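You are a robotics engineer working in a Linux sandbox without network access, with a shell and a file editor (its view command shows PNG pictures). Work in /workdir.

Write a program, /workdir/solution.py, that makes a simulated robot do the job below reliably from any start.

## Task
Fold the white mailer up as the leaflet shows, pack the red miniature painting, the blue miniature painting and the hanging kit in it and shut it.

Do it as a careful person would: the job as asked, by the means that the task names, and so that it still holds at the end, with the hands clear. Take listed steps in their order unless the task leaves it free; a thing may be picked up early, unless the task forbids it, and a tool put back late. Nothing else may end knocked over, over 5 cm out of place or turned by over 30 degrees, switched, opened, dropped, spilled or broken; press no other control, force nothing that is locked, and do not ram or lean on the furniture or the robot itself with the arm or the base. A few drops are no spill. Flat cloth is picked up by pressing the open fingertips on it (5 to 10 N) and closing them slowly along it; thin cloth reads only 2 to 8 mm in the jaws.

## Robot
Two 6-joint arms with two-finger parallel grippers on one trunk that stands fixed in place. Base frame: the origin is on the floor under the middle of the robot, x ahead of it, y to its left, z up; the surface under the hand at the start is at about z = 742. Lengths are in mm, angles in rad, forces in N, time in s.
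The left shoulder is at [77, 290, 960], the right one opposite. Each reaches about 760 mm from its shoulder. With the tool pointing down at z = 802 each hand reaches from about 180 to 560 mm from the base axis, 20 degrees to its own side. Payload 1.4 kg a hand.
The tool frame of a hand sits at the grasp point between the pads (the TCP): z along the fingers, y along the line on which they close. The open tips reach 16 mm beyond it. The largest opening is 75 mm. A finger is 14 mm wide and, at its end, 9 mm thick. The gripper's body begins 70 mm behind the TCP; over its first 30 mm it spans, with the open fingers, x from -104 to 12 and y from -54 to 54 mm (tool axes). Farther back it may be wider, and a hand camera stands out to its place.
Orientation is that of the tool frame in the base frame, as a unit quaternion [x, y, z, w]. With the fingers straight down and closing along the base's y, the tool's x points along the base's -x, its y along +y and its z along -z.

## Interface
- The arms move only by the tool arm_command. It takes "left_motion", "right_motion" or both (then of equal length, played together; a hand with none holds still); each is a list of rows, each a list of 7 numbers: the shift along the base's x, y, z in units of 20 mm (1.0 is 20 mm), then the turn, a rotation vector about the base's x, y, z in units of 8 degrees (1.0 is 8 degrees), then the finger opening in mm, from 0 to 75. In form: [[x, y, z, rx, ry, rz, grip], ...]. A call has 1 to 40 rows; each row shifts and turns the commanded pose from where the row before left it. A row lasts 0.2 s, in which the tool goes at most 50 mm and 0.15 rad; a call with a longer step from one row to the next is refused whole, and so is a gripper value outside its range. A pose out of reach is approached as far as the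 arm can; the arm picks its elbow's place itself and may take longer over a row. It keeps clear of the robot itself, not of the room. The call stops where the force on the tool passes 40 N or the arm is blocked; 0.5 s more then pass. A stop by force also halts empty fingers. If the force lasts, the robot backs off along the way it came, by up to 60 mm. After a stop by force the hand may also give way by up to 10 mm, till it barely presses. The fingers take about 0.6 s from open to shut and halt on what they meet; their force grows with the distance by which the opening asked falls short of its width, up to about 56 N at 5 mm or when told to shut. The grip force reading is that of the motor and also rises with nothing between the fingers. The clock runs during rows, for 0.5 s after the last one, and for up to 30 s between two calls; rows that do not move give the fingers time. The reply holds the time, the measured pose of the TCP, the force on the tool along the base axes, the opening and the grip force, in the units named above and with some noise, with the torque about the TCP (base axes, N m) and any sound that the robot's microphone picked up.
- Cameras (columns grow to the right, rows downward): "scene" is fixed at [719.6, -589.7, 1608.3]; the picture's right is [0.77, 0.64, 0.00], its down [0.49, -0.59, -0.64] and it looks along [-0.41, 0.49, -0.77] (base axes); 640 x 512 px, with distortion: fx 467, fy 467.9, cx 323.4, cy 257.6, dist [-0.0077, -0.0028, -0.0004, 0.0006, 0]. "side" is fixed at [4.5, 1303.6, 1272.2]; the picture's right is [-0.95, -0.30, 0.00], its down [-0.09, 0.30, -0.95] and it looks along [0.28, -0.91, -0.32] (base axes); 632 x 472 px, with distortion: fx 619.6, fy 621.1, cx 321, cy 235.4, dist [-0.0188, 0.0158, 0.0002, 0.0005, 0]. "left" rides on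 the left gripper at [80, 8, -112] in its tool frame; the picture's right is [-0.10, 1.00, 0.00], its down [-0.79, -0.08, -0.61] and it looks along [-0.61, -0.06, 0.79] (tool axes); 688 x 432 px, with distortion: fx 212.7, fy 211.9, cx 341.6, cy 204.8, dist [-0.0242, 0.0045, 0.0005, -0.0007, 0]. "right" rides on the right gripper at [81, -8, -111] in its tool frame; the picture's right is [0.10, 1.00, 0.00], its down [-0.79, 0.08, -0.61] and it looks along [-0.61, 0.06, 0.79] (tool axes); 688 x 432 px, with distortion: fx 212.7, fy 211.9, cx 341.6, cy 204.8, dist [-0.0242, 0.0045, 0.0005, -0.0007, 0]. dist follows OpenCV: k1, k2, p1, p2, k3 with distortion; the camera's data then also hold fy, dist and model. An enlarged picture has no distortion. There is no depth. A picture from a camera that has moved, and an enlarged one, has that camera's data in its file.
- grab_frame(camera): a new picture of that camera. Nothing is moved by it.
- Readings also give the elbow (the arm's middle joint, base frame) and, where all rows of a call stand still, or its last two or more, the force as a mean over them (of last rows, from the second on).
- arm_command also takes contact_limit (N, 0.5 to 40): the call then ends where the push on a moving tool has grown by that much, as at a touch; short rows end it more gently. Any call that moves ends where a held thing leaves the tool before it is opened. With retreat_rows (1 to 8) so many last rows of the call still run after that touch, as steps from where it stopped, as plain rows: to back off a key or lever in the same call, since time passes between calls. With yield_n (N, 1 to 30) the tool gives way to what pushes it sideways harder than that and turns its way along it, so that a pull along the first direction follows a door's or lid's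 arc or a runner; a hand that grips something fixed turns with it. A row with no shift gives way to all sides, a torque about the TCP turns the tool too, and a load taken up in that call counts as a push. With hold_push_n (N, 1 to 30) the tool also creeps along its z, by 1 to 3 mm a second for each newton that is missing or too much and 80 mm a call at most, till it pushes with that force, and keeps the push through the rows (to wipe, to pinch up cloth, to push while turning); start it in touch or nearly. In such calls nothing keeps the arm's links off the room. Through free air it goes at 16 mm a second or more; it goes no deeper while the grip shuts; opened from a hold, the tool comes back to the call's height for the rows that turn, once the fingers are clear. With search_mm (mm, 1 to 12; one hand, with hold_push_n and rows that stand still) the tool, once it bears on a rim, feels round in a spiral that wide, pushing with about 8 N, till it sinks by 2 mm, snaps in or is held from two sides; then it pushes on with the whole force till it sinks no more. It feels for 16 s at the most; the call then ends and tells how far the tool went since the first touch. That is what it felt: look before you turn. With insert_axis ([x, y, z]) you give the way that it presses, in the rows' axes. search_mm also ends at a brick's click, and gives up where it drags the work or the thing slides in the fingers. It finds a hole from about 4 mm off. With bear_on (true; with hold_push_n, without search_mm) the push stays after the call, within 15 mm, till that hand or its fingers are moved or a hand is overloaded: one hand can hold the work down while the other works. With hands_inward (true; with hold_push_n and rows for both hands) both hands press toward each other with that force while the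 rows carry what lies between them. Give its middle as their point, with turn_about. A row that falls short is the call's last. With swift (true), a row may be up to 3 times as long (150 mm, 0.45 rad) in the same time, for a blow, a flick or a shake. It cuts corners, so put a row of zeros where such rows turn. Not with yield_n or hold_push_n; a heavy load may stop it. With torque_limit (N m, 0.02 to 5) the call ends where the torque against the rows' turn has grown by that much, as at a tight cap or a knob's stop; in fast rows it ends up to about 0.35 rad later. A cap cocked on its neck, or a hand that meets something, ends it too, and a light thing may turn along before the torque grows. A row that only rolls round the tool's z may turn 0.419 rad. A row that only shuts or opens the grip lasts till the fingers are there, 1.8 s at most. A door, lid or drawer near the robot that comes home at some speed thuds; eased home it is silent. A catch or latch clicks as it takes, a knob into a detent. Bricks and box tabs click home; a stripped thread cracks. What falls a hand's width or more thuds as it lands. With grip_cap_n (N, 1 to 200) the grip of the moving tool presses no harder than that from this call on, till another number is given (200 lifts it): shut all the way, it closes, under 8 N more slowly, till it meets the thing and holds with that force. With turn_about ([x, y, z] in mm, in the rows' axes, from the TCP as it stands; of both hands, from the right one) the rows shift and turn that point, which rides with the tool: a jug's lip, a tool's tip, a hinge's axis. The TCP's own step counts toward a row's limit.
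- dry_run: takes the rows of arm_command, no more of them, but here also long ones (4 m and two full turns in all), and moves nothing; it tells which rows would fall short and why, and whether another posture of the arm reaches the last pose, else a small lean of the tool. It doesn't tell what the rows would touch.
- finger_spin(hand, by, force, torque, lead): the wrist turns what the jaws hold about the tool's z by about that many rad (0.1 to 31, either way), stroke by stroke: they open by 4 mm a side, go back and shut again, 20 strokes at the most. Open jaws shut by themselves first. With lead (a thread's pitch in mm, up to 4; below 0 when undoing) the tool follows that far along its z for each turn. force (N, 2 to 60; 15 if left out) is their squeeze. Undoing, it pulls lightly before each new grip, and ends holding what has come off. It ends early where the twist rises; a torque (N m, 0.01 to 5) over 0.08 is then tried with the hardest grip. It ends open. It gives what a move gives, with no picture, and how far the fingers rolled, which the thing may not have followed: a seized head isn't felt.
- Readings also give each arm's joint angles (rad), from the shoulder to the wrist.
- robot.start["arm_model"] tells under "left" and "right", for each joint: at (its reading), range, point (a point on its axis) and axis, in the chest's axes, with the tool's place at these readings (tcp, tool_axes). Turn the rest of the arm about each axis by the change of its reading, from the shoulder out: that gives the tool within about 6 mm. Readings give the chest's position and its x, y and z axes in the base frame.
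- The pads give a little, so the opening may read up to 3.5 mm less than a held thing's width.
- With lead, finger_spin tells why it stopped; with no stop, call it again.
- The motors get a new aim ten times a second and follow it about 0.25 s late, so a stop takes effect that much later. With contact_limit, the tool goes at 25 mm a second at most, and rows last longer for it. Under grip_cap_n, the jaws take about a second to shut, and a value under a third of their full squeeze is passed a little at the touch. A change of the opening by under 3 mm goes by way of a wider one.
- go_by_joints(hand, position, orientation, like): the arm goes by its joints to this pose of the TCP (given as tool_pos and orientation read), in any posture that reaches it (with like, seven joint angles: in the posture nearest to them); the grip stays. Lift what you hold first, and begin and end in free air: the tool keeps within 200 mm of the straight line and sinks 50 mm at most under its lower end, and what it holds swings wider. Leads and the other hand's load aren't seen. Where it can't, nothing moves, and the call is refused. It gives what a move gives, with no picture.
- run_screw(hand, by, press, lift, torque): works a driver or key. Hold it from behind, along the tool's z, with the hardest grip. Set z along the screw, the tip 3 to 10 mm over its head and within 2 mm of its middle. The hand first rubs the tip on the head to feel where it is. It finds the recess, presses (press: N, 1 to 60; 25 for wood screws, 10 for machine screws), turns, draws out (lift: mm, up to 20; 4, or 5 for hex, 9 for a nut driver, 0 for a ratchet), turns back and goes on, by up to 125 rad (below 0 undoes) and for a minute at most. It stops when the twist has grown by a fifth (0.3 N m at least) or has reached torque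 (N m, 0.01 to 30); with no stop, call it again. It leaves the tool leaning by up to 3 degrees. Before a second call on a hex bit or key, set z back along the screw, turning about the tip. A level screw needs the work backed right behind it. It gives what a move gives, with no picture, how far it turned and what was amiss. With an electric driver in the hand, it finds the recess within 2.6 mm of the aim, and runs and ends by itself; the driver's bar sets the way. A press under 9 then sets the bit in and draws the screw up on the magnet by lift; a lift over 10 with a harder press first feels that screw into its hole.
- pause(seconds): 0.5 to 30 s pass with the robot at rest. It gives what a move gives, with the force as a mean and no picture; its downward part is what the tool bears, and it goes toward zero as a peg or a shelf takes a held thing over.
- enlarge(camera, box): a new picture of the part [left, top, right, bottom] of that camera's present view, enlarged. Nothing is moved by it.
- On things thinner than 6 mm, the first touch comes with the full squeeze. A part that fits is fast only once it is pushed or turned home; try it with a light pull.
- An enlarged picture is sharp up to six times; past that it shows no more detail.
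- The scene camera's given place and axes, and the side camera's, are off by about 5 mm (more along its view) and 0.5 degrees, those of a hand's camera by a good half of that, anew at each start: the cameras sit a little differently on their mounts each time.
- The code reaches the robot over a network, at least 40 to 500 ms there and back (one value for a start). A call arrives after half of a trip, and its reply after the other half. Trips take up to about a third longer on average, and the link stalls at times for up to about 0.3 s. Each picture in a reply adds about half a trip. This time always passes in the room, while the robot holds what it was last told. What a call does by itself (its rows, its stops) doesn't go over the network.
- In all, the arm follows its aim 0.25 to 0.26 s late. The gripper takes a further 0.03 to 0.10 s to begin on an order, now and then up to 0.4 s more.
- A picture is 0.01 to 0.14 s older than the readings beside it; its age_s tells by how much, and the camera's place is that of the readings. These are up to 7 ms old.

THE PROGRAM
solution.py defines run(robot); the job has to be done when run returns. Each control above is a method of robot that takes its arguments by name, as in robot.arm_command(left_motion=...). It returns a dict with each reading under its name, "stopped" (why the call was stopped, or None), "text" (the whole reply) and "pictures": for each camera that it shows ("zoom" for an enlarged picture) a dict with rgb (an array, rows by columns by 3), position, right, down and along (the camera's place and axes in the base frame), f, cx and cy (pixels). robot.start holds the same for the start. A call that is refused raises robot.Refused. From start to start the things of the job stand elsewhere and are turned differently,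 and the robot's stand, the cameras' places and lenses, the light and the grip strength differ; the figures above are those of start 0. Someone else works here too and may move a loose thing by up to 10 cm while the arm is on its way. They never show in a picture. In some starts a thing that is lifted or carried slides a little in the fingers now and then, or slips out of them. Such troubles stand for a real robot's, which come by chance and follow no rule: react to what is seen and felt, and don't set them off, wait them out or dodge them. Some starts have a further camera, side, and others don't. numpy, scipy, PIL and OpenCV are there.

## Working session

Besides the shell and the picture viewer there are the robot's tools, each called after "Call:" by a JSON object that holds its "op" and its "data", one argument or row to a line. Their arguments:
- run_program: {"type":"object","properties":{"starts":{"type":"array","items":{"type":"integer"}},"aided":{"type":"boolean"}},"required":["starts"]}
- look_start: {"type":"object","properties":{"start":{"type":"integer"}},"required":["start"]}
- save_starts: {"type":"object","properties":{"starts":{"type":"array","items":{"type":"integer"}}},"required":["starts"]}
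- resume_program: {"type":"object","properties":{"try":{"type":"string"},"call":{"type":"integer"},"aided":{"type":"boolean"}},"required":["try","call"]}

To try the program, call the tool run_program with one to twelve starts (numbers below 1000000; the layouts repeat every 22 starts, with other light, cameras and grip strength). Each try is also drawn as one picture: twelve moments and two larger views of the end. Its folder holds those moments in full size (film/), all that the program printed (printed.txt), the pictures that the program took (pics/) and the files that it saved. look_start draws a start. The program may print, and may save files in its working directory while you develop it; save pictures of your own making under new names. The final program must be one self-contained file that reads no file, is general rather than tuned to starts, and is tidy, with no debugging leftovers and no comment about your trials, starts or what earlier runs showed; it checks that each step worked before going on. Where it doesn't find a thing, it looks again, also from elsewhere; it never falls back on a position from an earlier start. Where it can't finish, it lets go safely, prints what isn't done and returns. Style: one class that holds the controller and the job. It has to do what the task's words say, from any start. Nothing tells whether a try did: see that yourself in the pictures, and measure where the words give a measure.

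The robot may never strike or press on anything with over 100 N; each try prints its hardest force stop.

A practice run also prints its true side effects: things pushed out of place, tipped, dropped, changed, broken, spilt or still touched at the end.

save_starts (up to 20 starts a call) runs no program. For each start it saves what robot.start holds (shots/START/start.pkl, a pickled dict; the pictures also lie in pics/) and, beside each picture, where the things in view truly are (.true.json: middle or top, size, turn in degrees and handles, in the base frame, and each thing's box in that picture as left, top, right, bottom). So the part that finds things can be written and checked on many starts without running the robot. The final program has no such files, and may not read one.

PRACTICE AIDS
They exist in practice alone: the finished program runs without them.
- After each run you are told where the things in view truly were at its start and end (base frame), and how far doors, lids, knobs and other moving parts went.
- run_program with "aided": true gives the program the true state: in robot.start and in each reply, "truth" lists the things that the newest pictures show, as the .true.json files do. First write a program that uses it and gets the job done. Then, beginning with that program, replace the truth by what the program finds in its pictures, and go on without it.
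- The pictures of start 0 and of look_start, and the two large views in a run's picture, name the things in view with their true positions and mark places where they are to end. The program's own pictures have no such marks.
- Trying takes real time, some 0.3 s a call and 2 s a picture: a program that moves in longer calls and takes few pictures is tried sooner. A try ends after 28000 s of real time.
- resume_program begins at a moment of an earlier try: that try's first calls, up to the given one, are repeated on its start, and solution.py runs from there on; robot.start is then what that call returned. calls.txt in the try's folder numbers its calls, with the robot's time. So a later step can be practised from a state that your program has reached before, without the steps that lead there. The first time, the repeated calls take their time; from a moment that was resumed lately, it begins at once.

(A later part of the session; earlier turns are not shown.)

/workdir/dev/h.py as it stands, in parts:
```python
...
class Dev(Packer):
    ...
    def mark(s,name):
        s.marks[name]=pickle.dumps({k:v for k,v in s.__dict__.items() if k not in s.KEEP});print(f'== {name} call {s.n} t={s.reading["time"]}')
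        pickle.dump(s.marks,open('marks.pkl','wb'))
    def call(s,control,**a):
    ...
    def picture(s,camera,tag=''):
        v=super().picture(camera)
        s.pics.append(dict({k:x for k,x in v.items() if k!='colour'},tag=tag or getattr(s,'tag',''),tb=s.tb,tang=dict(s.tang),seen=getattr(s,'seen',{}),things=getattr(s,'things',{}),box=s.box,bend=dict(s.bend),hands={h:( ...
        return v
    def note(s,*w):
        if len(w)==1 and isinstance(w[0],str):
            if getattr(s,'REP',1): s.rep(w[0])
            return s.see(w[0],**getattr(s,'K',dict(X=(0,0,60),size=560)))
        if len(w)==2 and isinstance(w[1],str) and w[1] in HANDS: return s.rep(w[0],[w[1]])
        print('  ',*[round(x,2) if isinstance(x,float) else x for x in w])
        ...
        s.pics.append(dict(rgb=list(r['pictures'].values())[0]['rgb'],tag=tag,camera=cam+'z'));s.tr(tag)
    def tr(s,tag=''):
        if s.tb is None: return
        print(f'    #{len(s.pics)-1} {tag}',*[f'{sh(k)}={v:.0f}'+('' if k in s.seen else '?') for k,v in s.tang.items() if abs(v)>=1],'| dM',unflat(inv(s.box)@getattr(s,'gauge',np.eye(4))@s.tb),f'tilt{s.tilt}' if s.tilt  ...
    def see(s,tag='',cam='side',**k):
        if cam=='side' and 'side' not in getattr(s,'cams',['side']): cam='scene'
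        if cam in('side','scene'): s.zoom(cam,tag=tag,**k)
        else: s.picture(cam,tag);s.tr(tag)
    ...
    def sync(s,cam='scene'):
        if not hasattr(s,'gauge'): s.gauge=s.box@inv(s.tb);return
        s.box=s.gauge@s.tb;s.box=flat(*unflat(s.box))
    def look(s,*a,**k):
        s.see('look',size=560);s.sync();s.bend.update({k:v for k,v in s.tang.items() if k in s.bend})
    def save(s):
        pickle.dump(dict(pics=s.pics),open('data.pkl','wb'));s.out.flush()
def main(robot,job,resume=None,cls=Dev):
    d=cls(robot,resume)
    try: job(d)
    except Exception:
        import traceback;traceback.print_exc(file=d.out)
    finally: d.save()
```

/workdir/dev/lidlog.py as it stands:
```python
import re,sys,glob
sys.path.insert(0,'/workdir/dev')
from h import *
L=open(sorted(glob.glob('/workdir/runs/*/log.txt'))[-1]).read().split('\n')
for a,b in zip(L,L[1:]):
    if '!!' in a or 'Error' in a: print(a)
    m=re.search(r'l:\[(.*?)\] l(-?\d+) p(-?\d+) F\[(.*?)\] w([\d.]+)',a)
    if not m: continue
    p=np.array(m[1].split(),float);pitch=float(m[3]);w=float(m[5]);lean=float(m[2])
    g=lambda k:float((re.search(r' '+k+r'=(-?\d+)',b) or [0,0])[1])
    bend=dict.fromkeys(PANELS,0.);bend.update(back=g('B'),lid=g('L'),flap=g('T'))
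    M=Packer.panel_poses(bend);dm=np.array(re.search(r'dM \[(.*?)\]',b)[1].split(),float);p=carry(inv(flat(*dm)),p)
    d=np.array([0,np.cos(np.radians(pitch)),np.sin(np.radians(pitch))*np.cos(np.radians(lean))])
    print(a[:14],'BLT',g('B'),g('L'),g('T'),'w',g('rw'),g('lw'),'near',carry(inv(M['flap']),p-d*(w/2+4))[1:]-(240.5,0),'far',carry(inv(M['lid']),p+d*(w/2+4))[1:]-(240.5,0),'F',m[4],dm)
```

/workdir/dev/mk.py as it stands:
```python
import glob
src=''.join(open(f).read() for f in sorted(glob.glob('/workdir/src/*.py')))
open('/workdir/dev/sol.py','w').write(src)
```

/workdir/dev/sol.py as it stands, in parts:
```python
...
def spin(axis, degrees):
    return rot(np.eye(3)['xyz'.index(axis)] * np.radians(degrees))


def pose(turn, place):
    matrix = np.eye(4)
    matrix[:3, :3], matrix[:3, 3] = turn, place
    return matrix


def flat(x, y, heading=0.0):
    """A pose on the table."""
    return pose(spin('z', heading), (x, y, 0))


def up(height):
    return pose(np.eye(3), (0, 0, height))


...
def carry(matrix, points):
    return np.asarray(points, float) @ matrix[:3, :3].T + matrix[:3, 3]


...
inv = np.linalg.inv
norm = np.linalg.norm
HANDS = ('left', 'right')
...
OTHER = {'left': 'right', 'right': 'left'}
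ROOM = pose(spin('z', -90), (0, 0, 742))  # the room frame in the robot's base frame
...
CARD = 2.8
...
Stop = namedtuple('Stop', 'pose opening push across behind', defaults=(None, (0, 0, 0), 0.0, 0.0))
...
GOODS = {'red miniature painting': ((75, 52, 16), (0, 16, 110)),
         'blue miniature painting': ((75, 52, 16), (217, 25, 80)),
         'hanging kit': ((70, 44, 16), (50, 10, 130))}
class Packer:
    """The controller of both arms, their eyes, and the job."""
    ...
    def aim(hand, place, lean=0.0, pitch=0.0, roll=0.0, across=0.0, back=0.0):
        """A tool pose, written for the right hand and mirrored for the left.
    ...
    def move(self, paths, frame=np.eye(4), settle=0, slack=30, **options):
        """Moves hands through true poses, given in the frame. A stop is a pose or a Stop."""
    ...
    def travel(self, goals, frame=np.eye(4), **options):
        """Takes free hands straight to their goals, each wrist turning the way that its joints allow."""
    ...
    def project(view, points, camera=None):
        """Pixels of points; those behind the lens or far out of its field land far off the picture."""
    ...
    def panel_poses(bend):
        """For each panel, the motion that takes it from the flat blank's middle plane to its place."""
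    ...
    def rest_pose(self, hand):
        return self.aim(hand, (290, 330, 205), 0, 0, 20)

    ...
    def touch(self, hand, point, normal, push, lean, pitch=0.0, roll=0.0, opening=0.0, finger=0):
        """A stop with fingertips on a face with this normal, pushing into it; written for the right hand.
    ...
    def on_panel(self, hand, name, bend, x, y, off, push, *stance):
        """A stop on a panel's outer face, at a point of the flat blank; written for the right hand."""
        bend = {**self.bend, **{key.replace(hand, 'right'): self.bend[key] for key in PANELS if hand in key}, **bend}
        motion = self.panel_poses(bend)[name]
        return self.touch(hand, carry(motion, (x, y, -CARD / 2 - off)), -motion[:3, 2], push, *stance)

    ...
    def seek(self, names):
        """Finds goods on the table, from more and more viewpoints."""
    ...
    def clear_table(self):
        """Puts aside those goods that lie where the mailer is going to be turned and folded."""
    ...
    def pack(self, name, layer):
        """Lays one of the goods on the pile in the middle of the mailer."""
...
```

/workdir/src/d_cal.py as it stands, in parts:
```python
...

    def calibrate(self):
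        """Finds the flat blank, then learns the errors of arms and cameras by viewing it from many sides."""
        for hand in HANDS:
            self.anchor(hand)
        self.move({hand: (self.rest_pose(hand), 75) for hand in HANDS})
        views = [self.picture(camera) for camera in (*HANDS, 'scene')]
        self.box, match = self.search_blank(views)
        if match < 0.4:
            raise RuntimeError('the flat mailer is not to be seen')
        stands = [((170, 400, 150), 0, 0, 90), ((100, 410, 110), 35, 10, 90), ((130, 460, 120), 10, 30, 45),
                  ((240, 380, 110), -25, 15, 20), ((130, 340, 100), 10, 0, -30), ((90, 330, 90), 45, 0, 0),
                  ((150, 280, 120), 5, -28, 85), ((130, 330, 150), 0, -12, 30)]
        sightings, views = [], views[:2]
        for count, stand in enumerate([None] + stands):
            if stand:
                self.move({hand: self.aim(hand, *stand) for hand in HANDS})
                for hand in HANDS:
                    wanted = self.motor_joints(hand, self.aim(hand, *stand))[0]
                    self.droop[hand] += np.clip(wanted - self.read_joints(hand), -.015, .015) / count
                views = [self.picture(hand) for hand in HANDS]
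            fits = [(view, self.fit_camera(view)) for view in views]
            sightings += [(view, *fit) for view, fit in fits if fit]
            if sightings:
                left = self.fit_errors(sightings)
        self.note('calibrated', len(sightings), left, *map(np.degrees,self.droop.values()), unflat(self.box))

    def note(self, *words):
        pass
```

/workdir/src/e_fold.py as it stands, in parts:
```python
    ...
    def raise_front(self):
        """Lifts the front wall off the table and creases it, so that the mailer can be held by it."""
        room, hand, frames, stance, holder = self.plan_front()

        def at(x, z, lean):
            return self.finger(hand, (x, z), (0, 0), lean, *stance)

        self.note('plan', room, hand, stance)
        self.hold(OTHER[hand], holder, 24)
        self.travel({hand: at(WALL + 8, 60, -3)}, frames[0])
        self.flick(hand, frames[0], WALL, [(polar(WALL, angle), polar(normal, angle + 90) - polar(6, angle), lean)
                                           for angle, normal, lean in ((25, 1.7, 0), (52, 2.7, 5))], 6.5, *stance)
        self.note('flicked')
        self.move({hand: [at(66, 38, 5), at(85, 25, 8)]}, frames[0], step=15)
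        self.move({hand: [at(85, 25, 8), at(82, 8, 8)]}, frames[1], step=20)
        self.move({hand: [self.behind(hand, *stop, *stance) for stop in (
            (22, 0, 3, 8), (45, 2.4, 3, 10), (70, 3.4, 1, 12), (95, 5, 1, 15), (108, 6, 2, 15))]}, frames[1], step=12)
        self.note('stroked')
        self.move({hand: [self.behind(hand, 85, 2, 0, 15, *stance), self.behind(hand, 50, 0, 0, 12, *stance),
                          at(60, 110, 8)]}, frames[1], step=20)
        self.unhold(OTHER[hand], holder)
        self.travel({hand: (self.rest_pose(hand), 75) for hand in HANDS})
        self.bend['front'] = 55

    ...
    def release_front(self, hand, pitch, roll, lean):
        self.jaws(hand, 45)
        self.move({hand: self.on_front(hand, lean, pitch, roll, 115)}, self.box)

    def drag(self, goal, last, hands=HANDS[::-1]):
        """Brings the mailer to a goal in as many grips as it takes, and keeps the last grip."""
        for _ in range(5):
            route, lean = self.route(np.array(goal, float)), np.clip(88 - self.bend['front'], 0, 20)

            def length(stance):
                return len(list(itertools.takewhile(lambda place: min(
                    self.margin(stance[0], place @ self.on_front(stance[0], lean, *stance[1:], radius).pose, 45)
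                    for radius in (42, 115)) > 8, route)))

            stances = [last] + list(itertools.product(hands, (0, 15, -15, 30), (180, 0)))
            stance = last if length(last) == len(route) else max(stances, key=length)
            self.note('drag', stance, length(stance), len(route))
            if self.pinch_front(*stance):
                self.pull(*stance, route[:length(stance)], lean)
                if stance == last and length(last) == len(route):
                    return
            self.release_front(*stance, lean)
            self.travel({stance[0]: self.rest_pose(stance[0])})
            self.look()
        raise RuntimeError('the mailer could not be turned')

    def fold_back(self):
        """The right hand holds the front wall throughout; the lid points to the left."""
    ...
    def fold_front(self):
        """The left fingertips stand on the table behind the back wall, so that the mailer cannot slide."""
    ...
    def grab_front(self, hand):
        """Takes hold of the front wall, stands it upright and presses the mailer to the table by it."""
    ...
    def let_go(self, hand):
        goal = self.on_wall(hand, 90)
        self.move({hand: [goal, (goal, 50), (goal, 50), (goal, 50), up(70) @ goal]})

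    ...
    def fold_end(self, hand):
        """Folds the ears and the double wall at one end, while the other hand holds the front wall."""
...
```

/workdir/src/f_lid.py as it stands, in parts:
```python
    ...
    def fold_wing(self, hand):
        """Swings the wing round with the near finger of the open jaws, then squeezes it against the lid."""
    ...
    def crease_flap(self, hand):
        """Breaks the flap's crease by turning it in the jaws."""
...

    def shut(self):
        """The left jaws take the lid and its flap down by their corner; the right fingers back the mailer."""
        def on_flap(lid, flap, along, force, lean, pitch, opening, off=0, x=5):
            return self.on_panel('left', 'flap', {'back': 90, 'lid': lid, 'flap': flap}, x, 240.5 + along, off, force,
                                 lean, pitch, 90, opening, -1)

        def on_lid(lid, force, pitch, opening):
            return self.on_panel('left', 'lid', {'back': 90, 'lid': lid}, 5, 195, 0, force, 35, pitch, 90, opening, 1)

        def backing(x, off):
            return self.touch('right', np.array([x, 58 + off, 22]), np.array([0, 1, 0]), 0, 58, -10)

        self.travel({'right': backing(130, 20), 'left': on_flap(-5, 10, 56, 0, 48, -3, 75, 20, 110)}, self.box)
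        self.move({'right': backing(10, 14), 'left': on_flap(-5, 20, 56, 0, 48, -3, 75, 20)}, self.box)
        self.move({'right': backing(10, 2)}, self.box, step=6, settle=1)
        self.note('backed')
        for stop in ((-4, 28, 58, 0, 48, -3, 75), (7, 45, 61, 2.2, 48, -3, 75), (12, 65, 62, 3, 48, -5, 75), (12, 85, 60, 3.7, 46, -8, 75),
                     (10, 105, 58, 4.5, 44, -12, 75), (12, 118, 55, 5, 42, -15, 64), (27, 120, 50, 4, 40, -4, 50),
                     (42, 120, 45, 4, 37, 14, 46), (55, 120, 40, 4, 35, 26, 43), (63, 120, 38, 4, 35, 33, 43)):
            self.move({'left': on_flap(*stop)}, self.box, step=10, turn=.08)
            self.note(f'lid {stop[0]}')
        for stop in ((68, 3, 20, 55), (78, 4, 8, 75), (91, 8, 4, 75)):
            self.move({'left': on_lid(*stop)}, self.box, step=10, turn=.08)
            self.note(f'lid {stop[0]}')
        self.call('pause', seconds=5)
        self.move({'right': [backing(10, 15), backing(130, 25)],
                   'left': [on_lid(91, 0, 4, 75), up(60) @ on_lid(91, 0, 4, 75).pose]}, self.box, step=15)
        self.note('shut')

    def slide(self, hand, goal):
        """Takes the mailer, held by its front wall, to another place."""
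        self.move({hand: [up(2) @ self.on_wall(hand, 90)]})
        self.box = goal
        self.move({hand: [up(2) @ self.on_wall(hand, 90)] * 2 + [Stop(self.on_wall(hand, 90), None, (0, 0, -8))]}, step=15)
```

```bash
cd /workdir; ./w b all 4 400
```

```text
/workdir/runs/078_start16
resumed left end 320 [np.float64(2.6), np.float64(2.7)]
 #0 look ro=90 rt=92 rfe=90 ri=88 lfe=90 lt=92 rw=96 lo=90 li=88 lbe=90 | dM [-20.3 -48.7 2. ] 
== right wing call 412 t=798.8
[821] wing swept l:[-47.8 81.2 134.6] l59 p2 F[-0.7 4.1 -0.6] w75.2 r:[ 52.2 -58.3 49.1] l42 p-0 F[-0.8 -0. 5.2] w2.5
 #1 wing swept ro=90 rt=92 rfe=90 ri=88 rbe=90 F=90 lt=92 L=-4 lbe=90 lw=144 | dM [ 1. -0. -1.] 
[830] wing over l:[-48. 65.3 128.8] l58 p-3 F[-1.6 -0.7 0.7] w6.5 r:[ 52.4 -58.4 49. ] l42 p-0 F[ 0.3 -0.2 6.8] w2.5
 #2 wing over ro=90 rt=92 rfe=90 ri=88 rbe=90 F=90 lt=92 T=1 lbe=90 lw=172 | dM [ 1. -0. -1.] 
[834] wing set l:[-170.1 43. 131.3] l58 p-3 F[ 2.1 -4.2 -0.9] w74.9 r:[ 52.4 -58.4 49. ] l42 p-0 F[0.6 0.5 5.4] w2.5
 #3 wing set ro=90 rt=92 rfe=90 ri=88 rbe=90 F=90 B=84 lt=92 rw=96 lbe=90 lw=102 | dM [ 1. -0. -1.] 
== left wing call 430 t=834.1
[847] flap over l:[-48.4 64.2 187.1] l74 p46 F[-2.5 -1.4 7. ] w2.3 r:[ 52.7 -58.1 49. ] l42 p-0 F[-0.3 0.6 5.8] w2.5
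 #4 flap over ro=90 rt=92 rfe=90 ri=88 rbe=90 F=90 lt=92 rw=96 L=-10 T=91 lw=102 | dM [ 2. 1. -1.] 
[879] flap over l:[-48.2 64. 187.3] l74 p46 F[-2. -1.4 1.1] w2.3 r:[ 52.7 -58. 49. ] l41 p-0 F[-0.6 -0.4 6.1] w2.5
 #5 flap over ro=90 rt=91 rfe=90 ri=88 rbe=90 F=90 lt=92 rw=96 L=-10 T=90 lw=102 | dM [ 2. 1. -1.] 
[882] flap set l:[-93.9 15.5 239.9] l53 p33 F[ 3.1 2.4 -0.1] w59.8 r:[ 52.7 -58. 49. ] l41 p-0 F[1. 0.5 8.1] w2.5
 #6 flap set ro=90 rt=91 rfe=90 ri=88 rbe=90 lfe=90 F=90 B=84 rw=96 T=53 lw=102 | dM [ 2. 1. -1.] 
 #7 look ro=90 rt=91 rfe=90 ri=88 rbe=90 lfe=90 lt=92 rw=96 lo=90 li=88 lw=102 | dM [ 2. 1. -1.] 
== creased call 443 t=889.0
```

```bash
cd /workdir; python3 - <<'E'
s=open('src/f_lid.py').read()
a=s.index("    def shut(self):");b=s.index("    def slide(")
s=s[:a]+'''    def corner(self, lid, flap, near, far, gaps=(0, 0), forces=(0, 0), lean=45, x=5):
        """A stop with the left jaws astride the flap's crease: one fingertip on the flap, the other on the lid."""
        poses = self.panel_poses({**self.bend, 'back': 90, 'lid': lid, 'flap': flap})
        first, second = (carry(poses[name], (0, 240.5 + along, -CARD / 2 - gap))
                         for name, along, gap in zip(('flap', 'lid'), (near, -far), gaps))
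        chord, push = second - first, forces[0] * poses['flap'][:3, 2] + forces[1] * poses['lid'][:3, 2]
        frame = pose(spin('x', np.degrees(np.arctan2(chord[2], chord[1]))), (first + second) / 2)
        opening = min(75, norm(chord))
        goal = frame @ self.aim('left', (x, (opening - norm(chord)) / 2, 0), lean, 0, 90, 0, 6)
        return Stop(goal, opening, push, opening / 2 * (forces[1] - forces[0]) / (sum(forces) + 0.01))

    def shut(self):
        """The left jaws take the lid and its flap down by their corner; the right fingers back the mailer."""
        def on_flap(lid, flap, along, force, lean, pitch, opening, off=0, x=5):
            return self.on_panel('left', 'flap', {'back': 90, 'lid': lid, 'flap': flap}, x, 240.5 + along, off, force,
                                 lean, pitch, 90, opening, -1)

        def on_lid(lid, force, pitch, opening, y=200):
            return self.on_panel('left', 'lid', {'back': 90, 'lid': lid}, 5, y, 0, force, 35, pitch, 90, opening, 1)

        def backing(x, off):
            return self.touch('right', np.array([x, 58 + off, 22]), np.array([0, 1, 0]), 0, 58, -10)

        self.travel({'right': backing(130, 20), 'left': on_flap(-5, 50, 56, 0, 48, -3, 75, 20, 110)}, self.box)
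        self.move({'right': backing(10, 14), 'left': on_flap(-5, 50, 56, 0, 48, -3, 75, 20)}, self.box)
        self.move({'right': backing(10, 2)}, self.box, step=6, settle=1)
        self.note('backed')
        for stop in ((-3, 53, 59, 0, 48, -3, 75), (8, 63, 60, 1.4, 48, -3, 75), (16, 76, 60, 2.6, 48, -3, 75),
                     (22, 90, 58, 3.8, 46, -3, 75), (26, 104, 56, 4.6, 45, -3, 75)):
            self.move({'left': on_flap(*stop)}, self.box, step=10, turn=.08)
            self.note(f'lid {stop[0]}')
        for stop in ((28, 116, 52, 40, (0, 3), (5, 0)), (40, 120, 47, 43, (0, 0), (5, 3)), (52, 120, 42, 45, (0, 0), (5, 3.5)),
                     (62, 120, 37, 45, (0, 0), (5, 4))):
            self.move({'left': self.corner(*stop)}, self.box, step=10, turn=.08)
            self.note(f'lid {stop[0]}')
        for stop in ((66, 3, 20, 60), (78, 4, 8, 75), (91, 10, 4, 75)):
            self.move({'left': on_lid(*stop)}, self.box, step=10, turn=.08)
            self.note(f'lid {stop[0]}')
        self.call('pause', seconds=5)
        self.move({'right': [backing(10, 15), backing(130, 25)],
                   'left': [on_lid(91, 0, 4, 75), up(60) @ on_lid(91, 0, 4, 75).pose]}, self.box, step=15)
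        self.note('shut')

'''+s[b:]
open('src/f_lid.py','w').write(s)
E
cat > solution.py <<'E'
import sys; sys.path.insert(0,'/workdir/dev')
from h import *
def run(robot): main(robot,job,('078_start16','creased'))
def job(d):
    d.shut()
    d.travel({hand: (d.rest_pose(hand), 75) for hand in HANDS})
    d.look();d.mark('shut')
E
cd dev; python3 mk.py; python3 dry.py
```

```text
dry ok, seconds 32
```

Call:
{"op": "resume_program", "data": {
  "try": "078_start16",
  "call": 443,
  "aided": true
}}

```text
start 16: the program ran to its end; ended at 936 s after 33 calls; force stops 0; side effects: none; picture: runs/079_start16/film.png
truly, at the start (base frame, mm): white mailer middle [402.0, -49.0, 743.0], turned -135.0 degrees; red miniature painting middle [449.0, 318.0, 750.0], turned -33.0 degrees; white mailer inside top [405.0, -52.0, 745.0], turned -135.0 degrees; blue miniature painting middle [315.0, 251.0, 750.0], turned 2.0 degrees; hanging kit middle [384.0, -348.0, 750.0], turned 81.0 degrees; white mailer right outer wall middle [310.0, -140.0, 743.0], turned to -0.0 degrees (shut 90.0, open 0.0); white mailer right wall top middle [281.0, -168.0, 743.0], turned to 0.0 degrees (shut 90.0, open 0.0); white mailer right front ear middle [256.0, -64.0, 743.0], turned to -0.0 degrees (shut 90.0, open 0.0); white mailer right inner wall middle [253.0, -195.0, 743.0], turned to 0.0 degrees (shut 90.0, open 0.0); white mailer right back ear middle [384.0, -195.0, 743.0], turned to 0.0 degrees (shut 90.0, open 0.0); white mailer left front ear middle [420.0, 97.0, 743.0], turned to -0.0 degrees (shut 90.0, open 0.0); white mailer front wall middle [337.0, 17.0, 743.0], turned to 0.0 degrees (shut 90.0, open 0.0); white mailer back wall middle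 [468.0, -115.0, 743.0], turned to -0.0 degrees (shut 90.0, open 0.0); white mailer left wall top middle [523.0, 70.0, 743.0], turned to 0.0 degrees (shut 90.0, open 0.0); white mailer right lid wing middle [453.0, -256.0, 743.0], turned to 0.0 degrees (shut 90.0, open 0.0); white mailer left outer wall middle [495.0, 42.0, 743.0], turned to -0.0 degrees (shut 90.0, open 0.0)
truly, at the end (base frame, mm): white mailer middle [303.0, -16.0, 743.0], turned -84.0 degrees; red miniature painting middle [313.0, -14.0, 753.0], turned -85.0 degrees; white mailer inside top [307.0, -16.0, 745.0], turned -84.0 degrees; blue miniature painting middle [314.0, -14.0, 769.0], turned -85.0 degrees; hanging kit middle [315.0, -20.0, 785.0], turned 96.0 degrees; white mailer right lid wing middle [334.0, -93.0, 868.0], turned to 95.6 degrees (shut 90.0, open 0.0); white mailer right wall top middle [313.0, -106.0, 816.0], turned to 91.2 degrees (shut 90.0, open 0.0); white mailer left lid wing middle [318.0, 62.0, 868.0], turned to 101.3 degrees (shut 90.0, open 0.0); white mailer right outer wall middle [313.0, -109.0, 780.0], turned to 89.6 degrees (shut 90.0, open 0.0); white mailer left wall top middle [294.0, 73.0, 816.0], turned to 91.3 degrees (shut 90.0, open 0.0); white mailer right inner wall middle [312.0, -102.0, 780.0], turned to 88.2 degrees (shut 90.0, open 0.0); white mailer right back ear middle [343.0, -103.0, 778.0], turned to 89.5 degrees (shut 90.0, open 0.0); white mailer tuck flap middle [319.0, -15.0, 944.0], turned to 49.2 degrees (shut 90.0, open 0.0); white mailer left outer wall middle [293.0, 77.0, 780.0], turned to 89.6 degrees (shut 90.0, open 0.0); white mailer left inner wall middle [294.0, 69.0, 780.0], turned to 88.1 degrees (shut 90.0, open 0.0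); white mailer left front ear middle [263.0, 70.0, 779.0], turned to 89.5 degrees (shut 90.0, open 0.0)
truly, parts that move: white mailer right outer wall turns from 90 (shut) to 0 (open) degrees: -0 at the start, -0 to 89.6 on the way, 89.6 at the end; white mailer right wall top turns from 90 (shut) to 0 (open) degrees: 0 at the start, 0 to 91.5 on the way, 91.2 at the end; white mailer right front ear turns from 90 (shut) to 0 (open) degrees: -0 at the start, -0 to -0 on the way, -0 at the end; white mailer right inner wall turns from 90 (shut) to 0 (open) degrees: 0 at the start, 0 to 88.2 on the way, 88.2 at the end; white mailer right back ear turns from 90 (shut) to 0 (open) degrees: 0 at the start, 0 to 89.5 on the way, 89.5 at the end; white mailer left front ear turns from 90 (shut) to 0 (open) degrees: -0 at the start, -0 to 89.5 on the way, 89.5 at the end; white mailer front wall turns from 90 (shut) to 0 (open) degrees: 0 at the start, 0 to 90 on the way, 89.9 at the end; white mailer back wall turns from 90 (shut) to 0 (open) degrees: -0 at the start, -0 to 91.1 on the way, 91 at the end
```

```bash
cd /workdir; Q=1 ./v all 5 340; python3 dev/lidlog.py
```

```text
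/workdir/runs/079_start16
[896] backed l BLT 84.0 -1.0 54.0 w 96.0 102.0 near [ 63.4 -21.6] far [ 61.9 -43.9] F -1.4 -3.3 -0.8 [ 0.  0. -0.]
[898] lid -3 l BLT 84.0 3.0 54.0 w 96.0 102.0 near [63.8 -6.5] far [ 44.2 -35.1] F 2.  6.2 1.7 [ 0. -1. -0.]
[900] lid 8 l: BLT 84.0 9.0 71.0 w 96.0 102.0 near [71.9 -3.7] far [ 19.6 -15.7] F 1.9 5.2 1.6 [ 0. -1. -0.]
[903] lid 16 l BLT 89.0 5.0 54.0 w 96.0 102.0 near [62.4 46.5] far [-8.6 -4.6] F 0.2 4.4 1.3 [ 0.1 -4.  -0. ]
[905] lid 22 l BLT 89.0 4.0 56.0 w 96.0 102.0 near [51.  66.4] far [-30.9  -3.3] F 2.5 5.7 3.  [-0.9 -5.  -0. ]
[907] lid 26 l BLT 89.0 3.0 72.0 w 96.0 102.0 near [57.1 67.1] far [-49.   -7.6] F -0.3 -0.7  2.  [-0.9 -5.  -0. ]
[909] lid 28 l BLT 89.0 4.0 80.0 w 96.0 102.0 near [53.6 62.3] far [-46.9  -4.4] F  0.9  0.8 -0.4 [-3.9 -8.1  3. ]
[912] lid 40 l BLT 90.0 10.0 81.0 w 96.0 102.0 near [52.5 61.6] far [-52.4  -6.1] F 0.  2.9 3.7 [ -4.8 -12.1   3. ]
[913] lid 52 l BLT 90.0 14.0 82.0 w 96.0 102.0 near [53.7 59.9] far [-53.4  -5.5] F -3.3 -0.3  4.5 [ -3.8 -11.1   3. ]
[915] lid 62 l BLT 90.0 16.0 88.0 w 96.0 102.0 near [54.3 55.6] far [-54.1  -9.7] F -1.1  0.4 10.2 [ -1.8 -10.    4. ]
[918] lid 66 l BLT 91.0 18.0 74.0 w 96.0 102.0 near [51.3 67.8] far [-51.   -0.2] F -3.5  1.2  8.9 [ 21.4 -20.6  15. ]
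[920] lid 78 l BLT 91.0 15.0 82.0 w 96.0 101.0 near [73.4 71.3] far [-68.3   0.6] F 0.7 1.2 7.6 [ 21.5 -26.6  12. ]
[922] lid 91 l BLT 91.0 14.0 88.0 w 96.0 101.0 near [81.2 70.1] far [-75.9   1.5] F -2.6 -4.9 19.2 [ 20.5 -27.6  12. ]
[931] shut l:[ BLT 91.0 9.0 57.0 w 96.0 101.0 near [47.2 73.6] far [-44.5  -2.9] F  2.   4.2 -2.7 [ 14.  -55.8   7. ]
```

View /tmp/v.png

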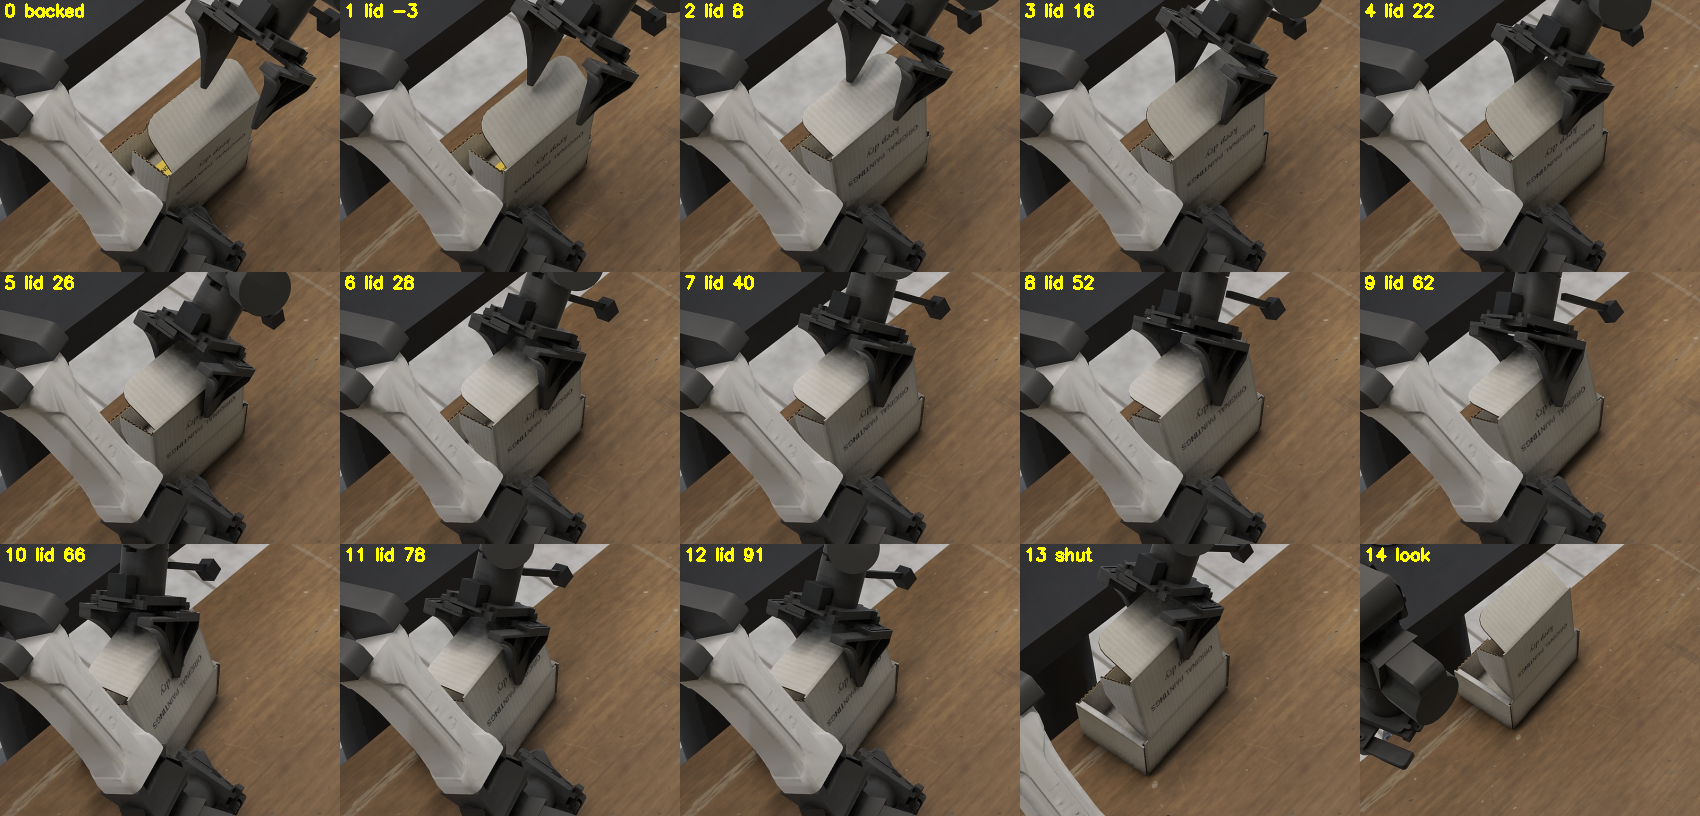

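```bash
cd /workdir; python3 - <<'E'
s=open('src/f_lid.py').read()
s=s.replace("""((-3, 53, 59, 0, 48, -3, 75), (8, 63, 60, 1.4, 48, -3, 75), (16, 76, 60, 2.6, 48, -3, 75),
                     (22, 90, 58, 3.8, 46, -3, 75), (26, 104, 56, 4.6, 45, -3, 75))""","""((-6, 53, 50, 0, 48, -3, 75), (1, 63, 50, 1.4, 48, -3, 75), (6, 76, 50, 2.6, 48, -3, 75),
                     (8, 90, 50, 3.8, 46, -3, 75), (7, 104, 50, 4.6, 45, -3, 75))""")
s=s.replace("""((28, 116, 52, 40, (0, 3), (5, 0)), (40, 120, 47, 43, (0, 0), (5, 3)),""","""((7, 116, 50, 32, (0, 5), (5, 0)), (22, 120, 48, 38, (0, 0), (5, 4.5)), (38, 120, 46, 43, (0, 0), (5, 3)),""")
s=s.replace("on_flap(-5, 50, 56,","on_flap(-6, 50, 50,")
open('src/f_lid.py','w').write(s)
E
cd dev; python3 mk.py; python3 dry.py
```

```text
dry ok, seconds 33
```

Call:
{"op": "resume_program", "data": {
  "try": "078_start16",
  "call": 443,
  "aided": true
}}

```text
start 16: the program ran to its end; ended at 941 s after 37 calls; force stops 0; side effects: none; picture: runs/080_start16/film.png
truly, at the start (base frame, mm): white mailer middle [402.0, -49.0, 743.0], turned -135.0 degrees; red miniature painting middle [449.0, 318.0, 750.0], turned -33.0 degrees; white mailer inside top [405.0, -52.0, 745.0], turned -135.0 degrees; blue miniature painting middle [315.0, 251.0, 750.0], turned 2.0 degrees; hanging kit middle [384.0, -348.0, 750.0], turned 81.0 degrees; white mailer right outer wall middle [310.0, -140.0, 743.0], turned to -0.0 degrees (shut 90.0, open 0.0); white mailer right wall top middle [281.0, -168.0, 743.0], turned to 0.0 degrees (shut 90.0, open 0.0); white mailer right front ear middle [256.0, -64.0, 743.0], turned to -0.0 degrees (shut 90.0, open 0.0); white mailer right inner wall middle [253.0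, -195.0, 743.0], turned to 0.0 degrees (shut 90.0, open 0.0); white mailer right back ear middle [384.0, -195.0, 743.0], turned to 0.0 degrees (shut 90.0, open 0.0); white mailer left front ear middle [420.0, 97.0, 743.0], turned to -0.0 degrees (shut 90.0, open 0.0); white mailer front wall middle [337.0, 17.0, 743.0], turned to 0.0 degrees (shut 90.0, open 0.0); white mailer back wall middle [468.0, -115.0, 743.0], turned to -0.0 degrees (shut 90.0, open 0.0); white mailer left wall top middle [523.0, 70.0, 743.0], turned to 0.0 degrees (shut 90.0, open 0.0); white mailer right lid wing middle [453.0, -256.0, 743.0], turned to 0.0 degrees (shut 90.0, open 0.0); white mailer left outer wall middle [495.0, 42.0, 743.0], turned to -0.0 degrees (shut 90.0, open 0.0)
truly, at the end (base frame, mm): white mailer middle [350.0, -1.0, 743.0], turned -91.0 degrees; red miniature painting middle [361.0, 1.0, 753.0], turned -92.0 degrees; white mailer inside top [354.0, -1.0, 745.0], turned -91.0 degrees; blue miniature painting middle [362.0, 2.0, 769.0], turned -92.0 degrees; hanging kit middle [364.0, -4.0, 785.0], turned 89.0 degrees; white mailer left wall top middle [351.0, 90.0, 816.0], turned to 91.2 degrees (shut 90.0, open 0.0); white mailer right wall top middle [349.0, -91.0, 816.0], turned to 91.2 degrees (shut 90.0, open 0.0); white mailer left outer wall middle [351.0, 93.0, 780.0], turned to 89.6 degrees (shut 90.0, open 0.0); white mailer right outer wall middle [349.0, -94.0, 780.0], turned to 89.6 degrees (shut 90.0, open 0.0); white mailer left inner wall middle [351.0, 86.0, 780.0], turned to 88.2 degrees (shut 90.0, open 0.0); white mailer left back ear middle [381.0, 89.0, 778.0], turned to 89.5 degrees (shut 90.0, open 0.0); white mailer left lid wing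 middle [353.0, 76.0, 788.0], turned to 101.2 degrees (shut 90.0, open 0.0); white mailer right inner wall middle [349.0, -87.0, 780.0], turned to 88.3 degrees (shut 90.0, open 0.0); white mailer right lid wing middle [351.0, -80.0, 787.0], turned to 95.7 degrees (shut 90.0, open 0.0); white mailer right back ear middle [379.0, -91.0, 778.0], turned to 89.5 degrees (shut 90.0, open 0.0); white mailer lid middle [350.0, -1.0, 814.0], turned to 91.4 degrees (shut 90.0, open 0.0)
truly, parts that move: white mailer right outer wall turns from 90 (shut) to 0 (open) degrees: -0 at the start, -0 to 89.6 on the way, 89.6 at the end; white mailer right wall top turns from 90 (shut) to 0 (open) degrees: 0 at the start, 0 to 91.4 on the way, 91.2 at the end; white mailer right front ear turns from 90 (shut) to 0 (open) degrees: -0 at the start, -0 to -0 on the way, -0 at the end; white mailer right inner wall turns from 90 (shut) to 0 (open) degrees: 0 at the start, 0 to 88.3 on the way, 88.3 at the end; white mailer right back ear turns from 90 (shut) to 0 (open) degrees: 0 at the start, 0 to 89.5 on the way, 89.5 at the end; white mailer left front ear turns from 90 (shut) to 0 (open) degrees: -0 at the start, -0 to -0 on the way, -0 at the end; white mailer front wall turns from 90 (shut) to 0 (open) degrees: 0 at the start, 0 to 90 on the way, 89.2 at the end; white mailer back wall turns from 90 (shut) to 0 (open) degrees: -0 at the start, -0 to 91.1 on the way, 91 at the end
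```

```bash
cd /workdir; Q=1 ./v all 6 280; python3 dev/lidlog.py
```

```text
/workdir/runs/080_start16
[896] backed l BLT 84.0 -1.0 54.0 w 96.0 102.0 near [ 55.4 -23.3] far [ 58.7 -51.4] F -1.1 -2.5 -1.3 [ 0. -1. -0.]
[898] lid -6 l BLT 84.0 0.0 54.0 w 96.0 102.0 near [55.8 -5. ] far [ 42.6 -40.4] F 2.1 3.8 0.9 [ 0. -1. -0.]
[900] lid 1 l: BLT 84.0 7.0 65.0 w 96.0 102.0 near [54.2 -4.1] far [ 22.3 -35.3] F 1.4 5.1 2.3 [ 0. -1. -0.]
[902] lid 6 l: BLT 86.0 10.0 81.0 w 96.0 102.0 near [54.3 -6.1] far [  2.9 -29.4] F 1.8 7.7 2.9 [ 0. -1. -0.]
[904] lid 8 l: BLT 86.0 10.0 95.0 w 96.0 102.0 near [59.3 -5.6] far [-11.3 -22.7] F 1.  2.9 3.  [ 0. -1. -0.]
[906] lid 7 l: BLT 86.0 6.0 112.0 w 96.0 102.0 near [65.4 -5. ] far [-24.8 -20.5] F -2.5 -6.1  1.2 [ 0. -1. -0.]
[908] lid 7 l: BLT 86.0 8.0 114.0 w 96.0 102.0 near [54.6 -3.2] far [-25.   -9.6] F -0.3 -0.3  4.5 [ 0. -1. -0.]
[910] lid 22 l BLT 90.0 21.0 114.0 w 96.0 102.0 near [48.  -6.3] far [-32.7  -4.8] F 0.9 2.5 5.9 [ 0. -1. -0.]
[912] lid 38 l BLT 90.0 33.0 114.0 w 96.0 102.0 near [45.9 -7.3] far [-36.5  -3.9] F -0.4 -1.3  6.7 [ 1.  2. -0.]
   !! 464 stopped in row 2 (left hand): the held thing left the tool; the commanded pose is now the measured one []
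[916] lid 52 l BLT 90.0 54.0 110.0 w 96.0 101.0 near [34.8 -7.3] far [-41.7  -2.5] F  0.1 -2.7  3.7 [ 0.9  8.  -2. ]
[919] lid 62 l BLT 90.0 60.0 114.0 w 96.0 101.0 near [34.6 -7.3] far [-45.9  -0.6] F -1.6 -2.6  6.5 [ 0.8  9.  -2. ]
[922] lid 66 l BLT 91.0 61.0 107.0 w 96.0 101.0 near [ 41.2 -11.5] far [-48.   -5.2] F -1.5  2.8  2.2 [ 1. -1. -0.]
[924] lid 78 l BLT 91.0 81.0 98.0 w 96.0 101.0 near [ 12.8 -29.8] far [-52.2  -4.2] F -2.4 -3.7  2.2 [-0.9 -7.  -0. ]
[926] lid 91 l BLT 91.0 91.0 88.0 w 96.0 101.0 near [  1.1 -30.3] far [-52.4  -2. ] F -2.6 -3.9 13.  [ -3.8 -11.1  -0. ]
[935] shut l:[ BLT 91.0 91.0 88.0 w 96.0 101.0 near [-60.5 -28.9] far [-56.  -63.3] F -0.   0.2 -3.3 [ -2.8 -10.1  -0. ]
```

View /tmp/v.png

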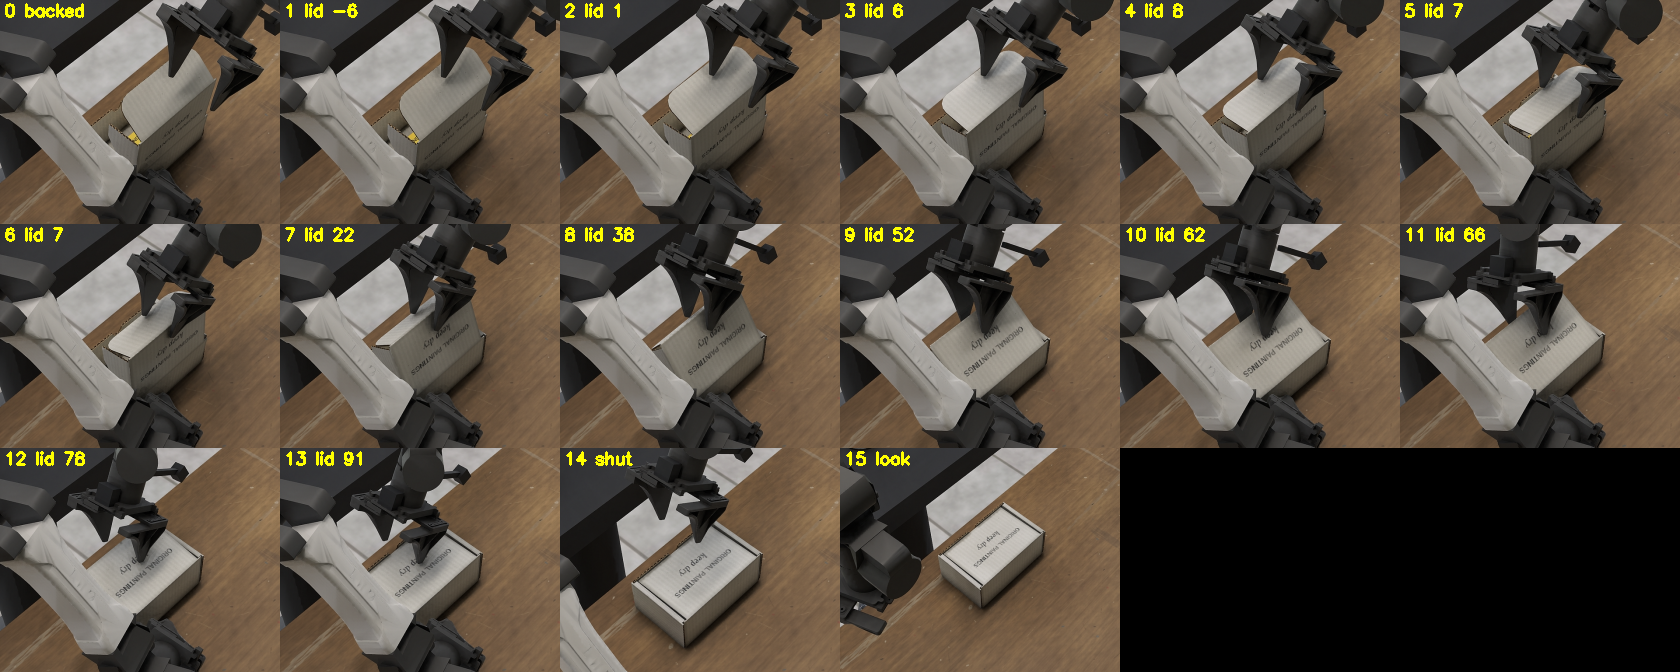

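```bash
cd /workdir; python3 - <<'E'
s=open('src/f_lid.py').read()
s=s.replace("""((-6, 53, 50, 0, 48, -3, 75), (1, 63, 50, 1.4, 48, -3, 75), (6, 76, 50, 2.6, 48, -3, 75),
                     (8, 90, 50, 3.8, 46, -3, 75), (7, 104, 50, 4.6, 45, -3, 75))""","""((-6, 53, 46, 0, 48, -3, 75), (1, 63, 46, 1.4, 48, -3, 75), (6, 76, 46, 2.6, 48, -3, 75),
                     (6, 90, 45, 3.8, 46, -3, 75), (3, 104, 44, 4.6, 45, -3, 75))""")
s=s.replace("""((7, 116, 50, 32, (0, 5), (5, 0)), (22, 120, 48, 38, (0, 0), (5, 4.5)), (38, 120, 46, 43, (0, 0), (5, 3)), (52, 120, 42, 45, (0, 0), (5, 3.5)),
                     (62, 120, 37, 45, (0, 0), (5, 4)))""","""((5, 120, 50, 32, (0, 5), (5.5, 0)), (22, 128, 49, 38, (0, 0), (6, 4.5)), (38, 128, 47, 43, (0, 0), (6, 4)), (52, 128, 43, 45, (0, 0), (6, 4.5)),
                     (64, 126, 37, 45, (0, 0), (6, 5)))""")
s=s.replace("((66, 3, 20, 60), (78, 4, 8, 75), (91, 10, 4, 75))","((69, 4, 20, 60), (79, 4, 8, 75), (91, 10, 4, 75))")
s=s.replace("on_flap(-6, 50, 50,","on_flap(-6, 50, 46,")
open('src/f_lid.py','w').write(s)
s=open('src/e_fold.py').read()
s=s.replace("""            self.note('drag', stance, length(stance), len(route))
""","""            self.note('drag', stance, length(stance), len(route))
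            self.travel({OTHER[stance[0]]: self.aim(OTHER[stance[0]], (420, 300, 230), 0, 0, 20)})
""")
s=s.replace("""            self.travel({stance[0]: self.rest_pose(stance[0])})
            self.look()""","""            self.rest()
            self.look()""")
s=s.replace("self.travel({hand: (self.rest_pose(hand), 75) for hand in HANDS})","self.rest()")
open('src/e_fold.py','w').write(s)
s=open('src/d_cal.py').read()
s=s.replace("""    def calibrate(self):""","""    def rest(self):
        self.travel({hand: (self.rest_pose(hand), 75) for hand in HANDS})

    def calibrate(self):""")
s=s.replace("""    def note(self, *words):
        pass
""","""    def note(self, *words):
        pass

    mark = sync = note
""")
open('src/d_cal.py','w').write(s)
s=open('dev/h.py').read()
s=s.replace("""        s.see('look',size=560);s.sync()""","""        if getattr(s,'DATA',0):
            s.nl=getattr(s,'nl',0)+1
            for c in HANDS: s.picture(c,f'L{s.nl} rest')
            s.travel({h:(s.aim(h,(280,370,200),-12,0,65),75) for h in HANDS})
            for c in HANDS: s.picture(c,f'L{s.nl} look')
            for c in s.cams:
                if c not in HANDS: s.close_up(c,f'L{s.nl} zoom')
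            s.rest()
        s.see('look',size=560);s.sync()""")
s=s.replace("    def tr(s,tag=''):","""    def close_up(s,cam,tag):
        if not hasattr(s,'fixed'): s.fixed={}
        if cam not in s.fixed: s.fixed[cam]={k:x for k,x in Packer.picture(s,cam).items() if k not in('colour',)}
        p=s.fixed[cam];X=carry(s.box,(0,50,40));u=s.project(p,X);w=680*p['f']/norm(X-p['pose'][:3,3])/2
        H,W=p['rgb'].shape[:2];h=w*H/W;u=np.clip(u,[w,h],[W-w,H-h])
        r=s.call('enlarge',camera=cam,box=[int(b) for b in(u[0]-w,u[1]-h,u[0]+w,u[1]+h)])
        v=dict(list(r['pictures'].values())[0],camera=cam)
        v['pose']=inv(ROOM)@pose(Rotation.from_matrix(np.array([v['right'],v['down'],v['along']]).T).as_matrix(),v['position'])
        s.pics.append(dict(v,tag=tag,tb=s.tb,tang=dict(s.tang),seen=getattr(s,'seen',{}),things=getattr(s,'things',{}),box=s.box,bend=dict(s.bend)))
    def tr(s,tag=''):""")
s=s.replace("pickle.dump(dict(pics=s.pics),","pickle.dump(dict(pics=s.pics,gauge=getattr(s,'gauge',None),errors=s.errors),")
open('dev/h.py','w').write(s)
E
cat > src/g_job.py <<'E'

    # ------------------------------------------------------------ the job

    def steps(self):
        def ready():
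            self.calibrate()
            self.sync()
            self.rest()
            self.look()
            self.clear_table()

        def front():
            self.raise_front()
            self.look()

        def station():
            self.drag((150, 400, 90), ('right', 30, 0))

        def walls():
            self.fold_back()
            self.fold_front()
            self.look()

        def standard():
            self.drag((0, 388, 0), ('right', 0, 180), ['right'])
            self.release_front('right', 0, 180, 0)
            self.rest()
            self.look()

        def right_end():
            self.fold_end('right')
            self.look()

        def left_end():
            self.fold_end('left')
            self.look()

        def packed():
            self.seek(GOODS)
            for layer, name in enumerate(GOODS):
                self.pack(name, layer)
                self.rest()
            self.look()

        def right_wing():
            self.grab_front('left')
            self.slide('left', flat(0, 350))
            self.fold_wing('right')
            self.let_go('left')
            self.rest()
            self.look()

        def creased():
            self.grab_front('right')
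            self.fold_wing('left')
            self.crease_flap('left')
            self.let_go('right')
            self.rest()
            self.look()

        def shut():
            self.shut()
            self.rest()
            self.look()

        return [ready, front, station, walls, standard, right_end, left_end, packed, right_wing, creased, shut]
E
cat >> dev/h.py <<'E'
def whole(d,first=None,last=None):
    S=d.steps();N=[f.__name__ for f in S]
    for f in S[N.index(first) if first else 0:N.index(last)+1 if last else None]:
        f();d.mark(f.__name__)
E
cat > solution.py <<'E'
import sys; sys.path.insert(0,'/workdir/dev')
from h import *
def run(robot): main(robot,job)
def job(d):
    d.K=dict(X=(0,0,70),size=520);d.REP=1;d.DATA=1
    whole(d)
E
cd dev; python3 mk.py; python3 -c "import sol"; df -h /workdir | tail -1; du -sh ../runs; cat ../runs/047_start16/solution.py | tail -12
```

```text
/dev/vda        252G  3.5G   78G   5% /
1.8G	../runs
from h import *
def run(robot): main(robot,job,('046_start16','station'))
def job(d):
    d.REP=0;d.look()
    d.fold_back();d.mark('B')
    d.fold_front();d.look();d.bend.update(front=max(85,d.bend['front']));d.mark('F')
    d.drag((0,405,0),('right',0,180),['right']);d.release_front('right',0,180,3)
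    d.travel({h:d.rest_pose(h) for h in HANDS});d.look();d.mark('std')
    d.REP=1
    g=d.standing('left',(-130,0),35,15,-20);d.hold('left',g,24);d.mark('held')
    d.fold_back_ear('right');d.mark('rbe')
    d.fold_front_ear('right');d.mark('rfe')
```

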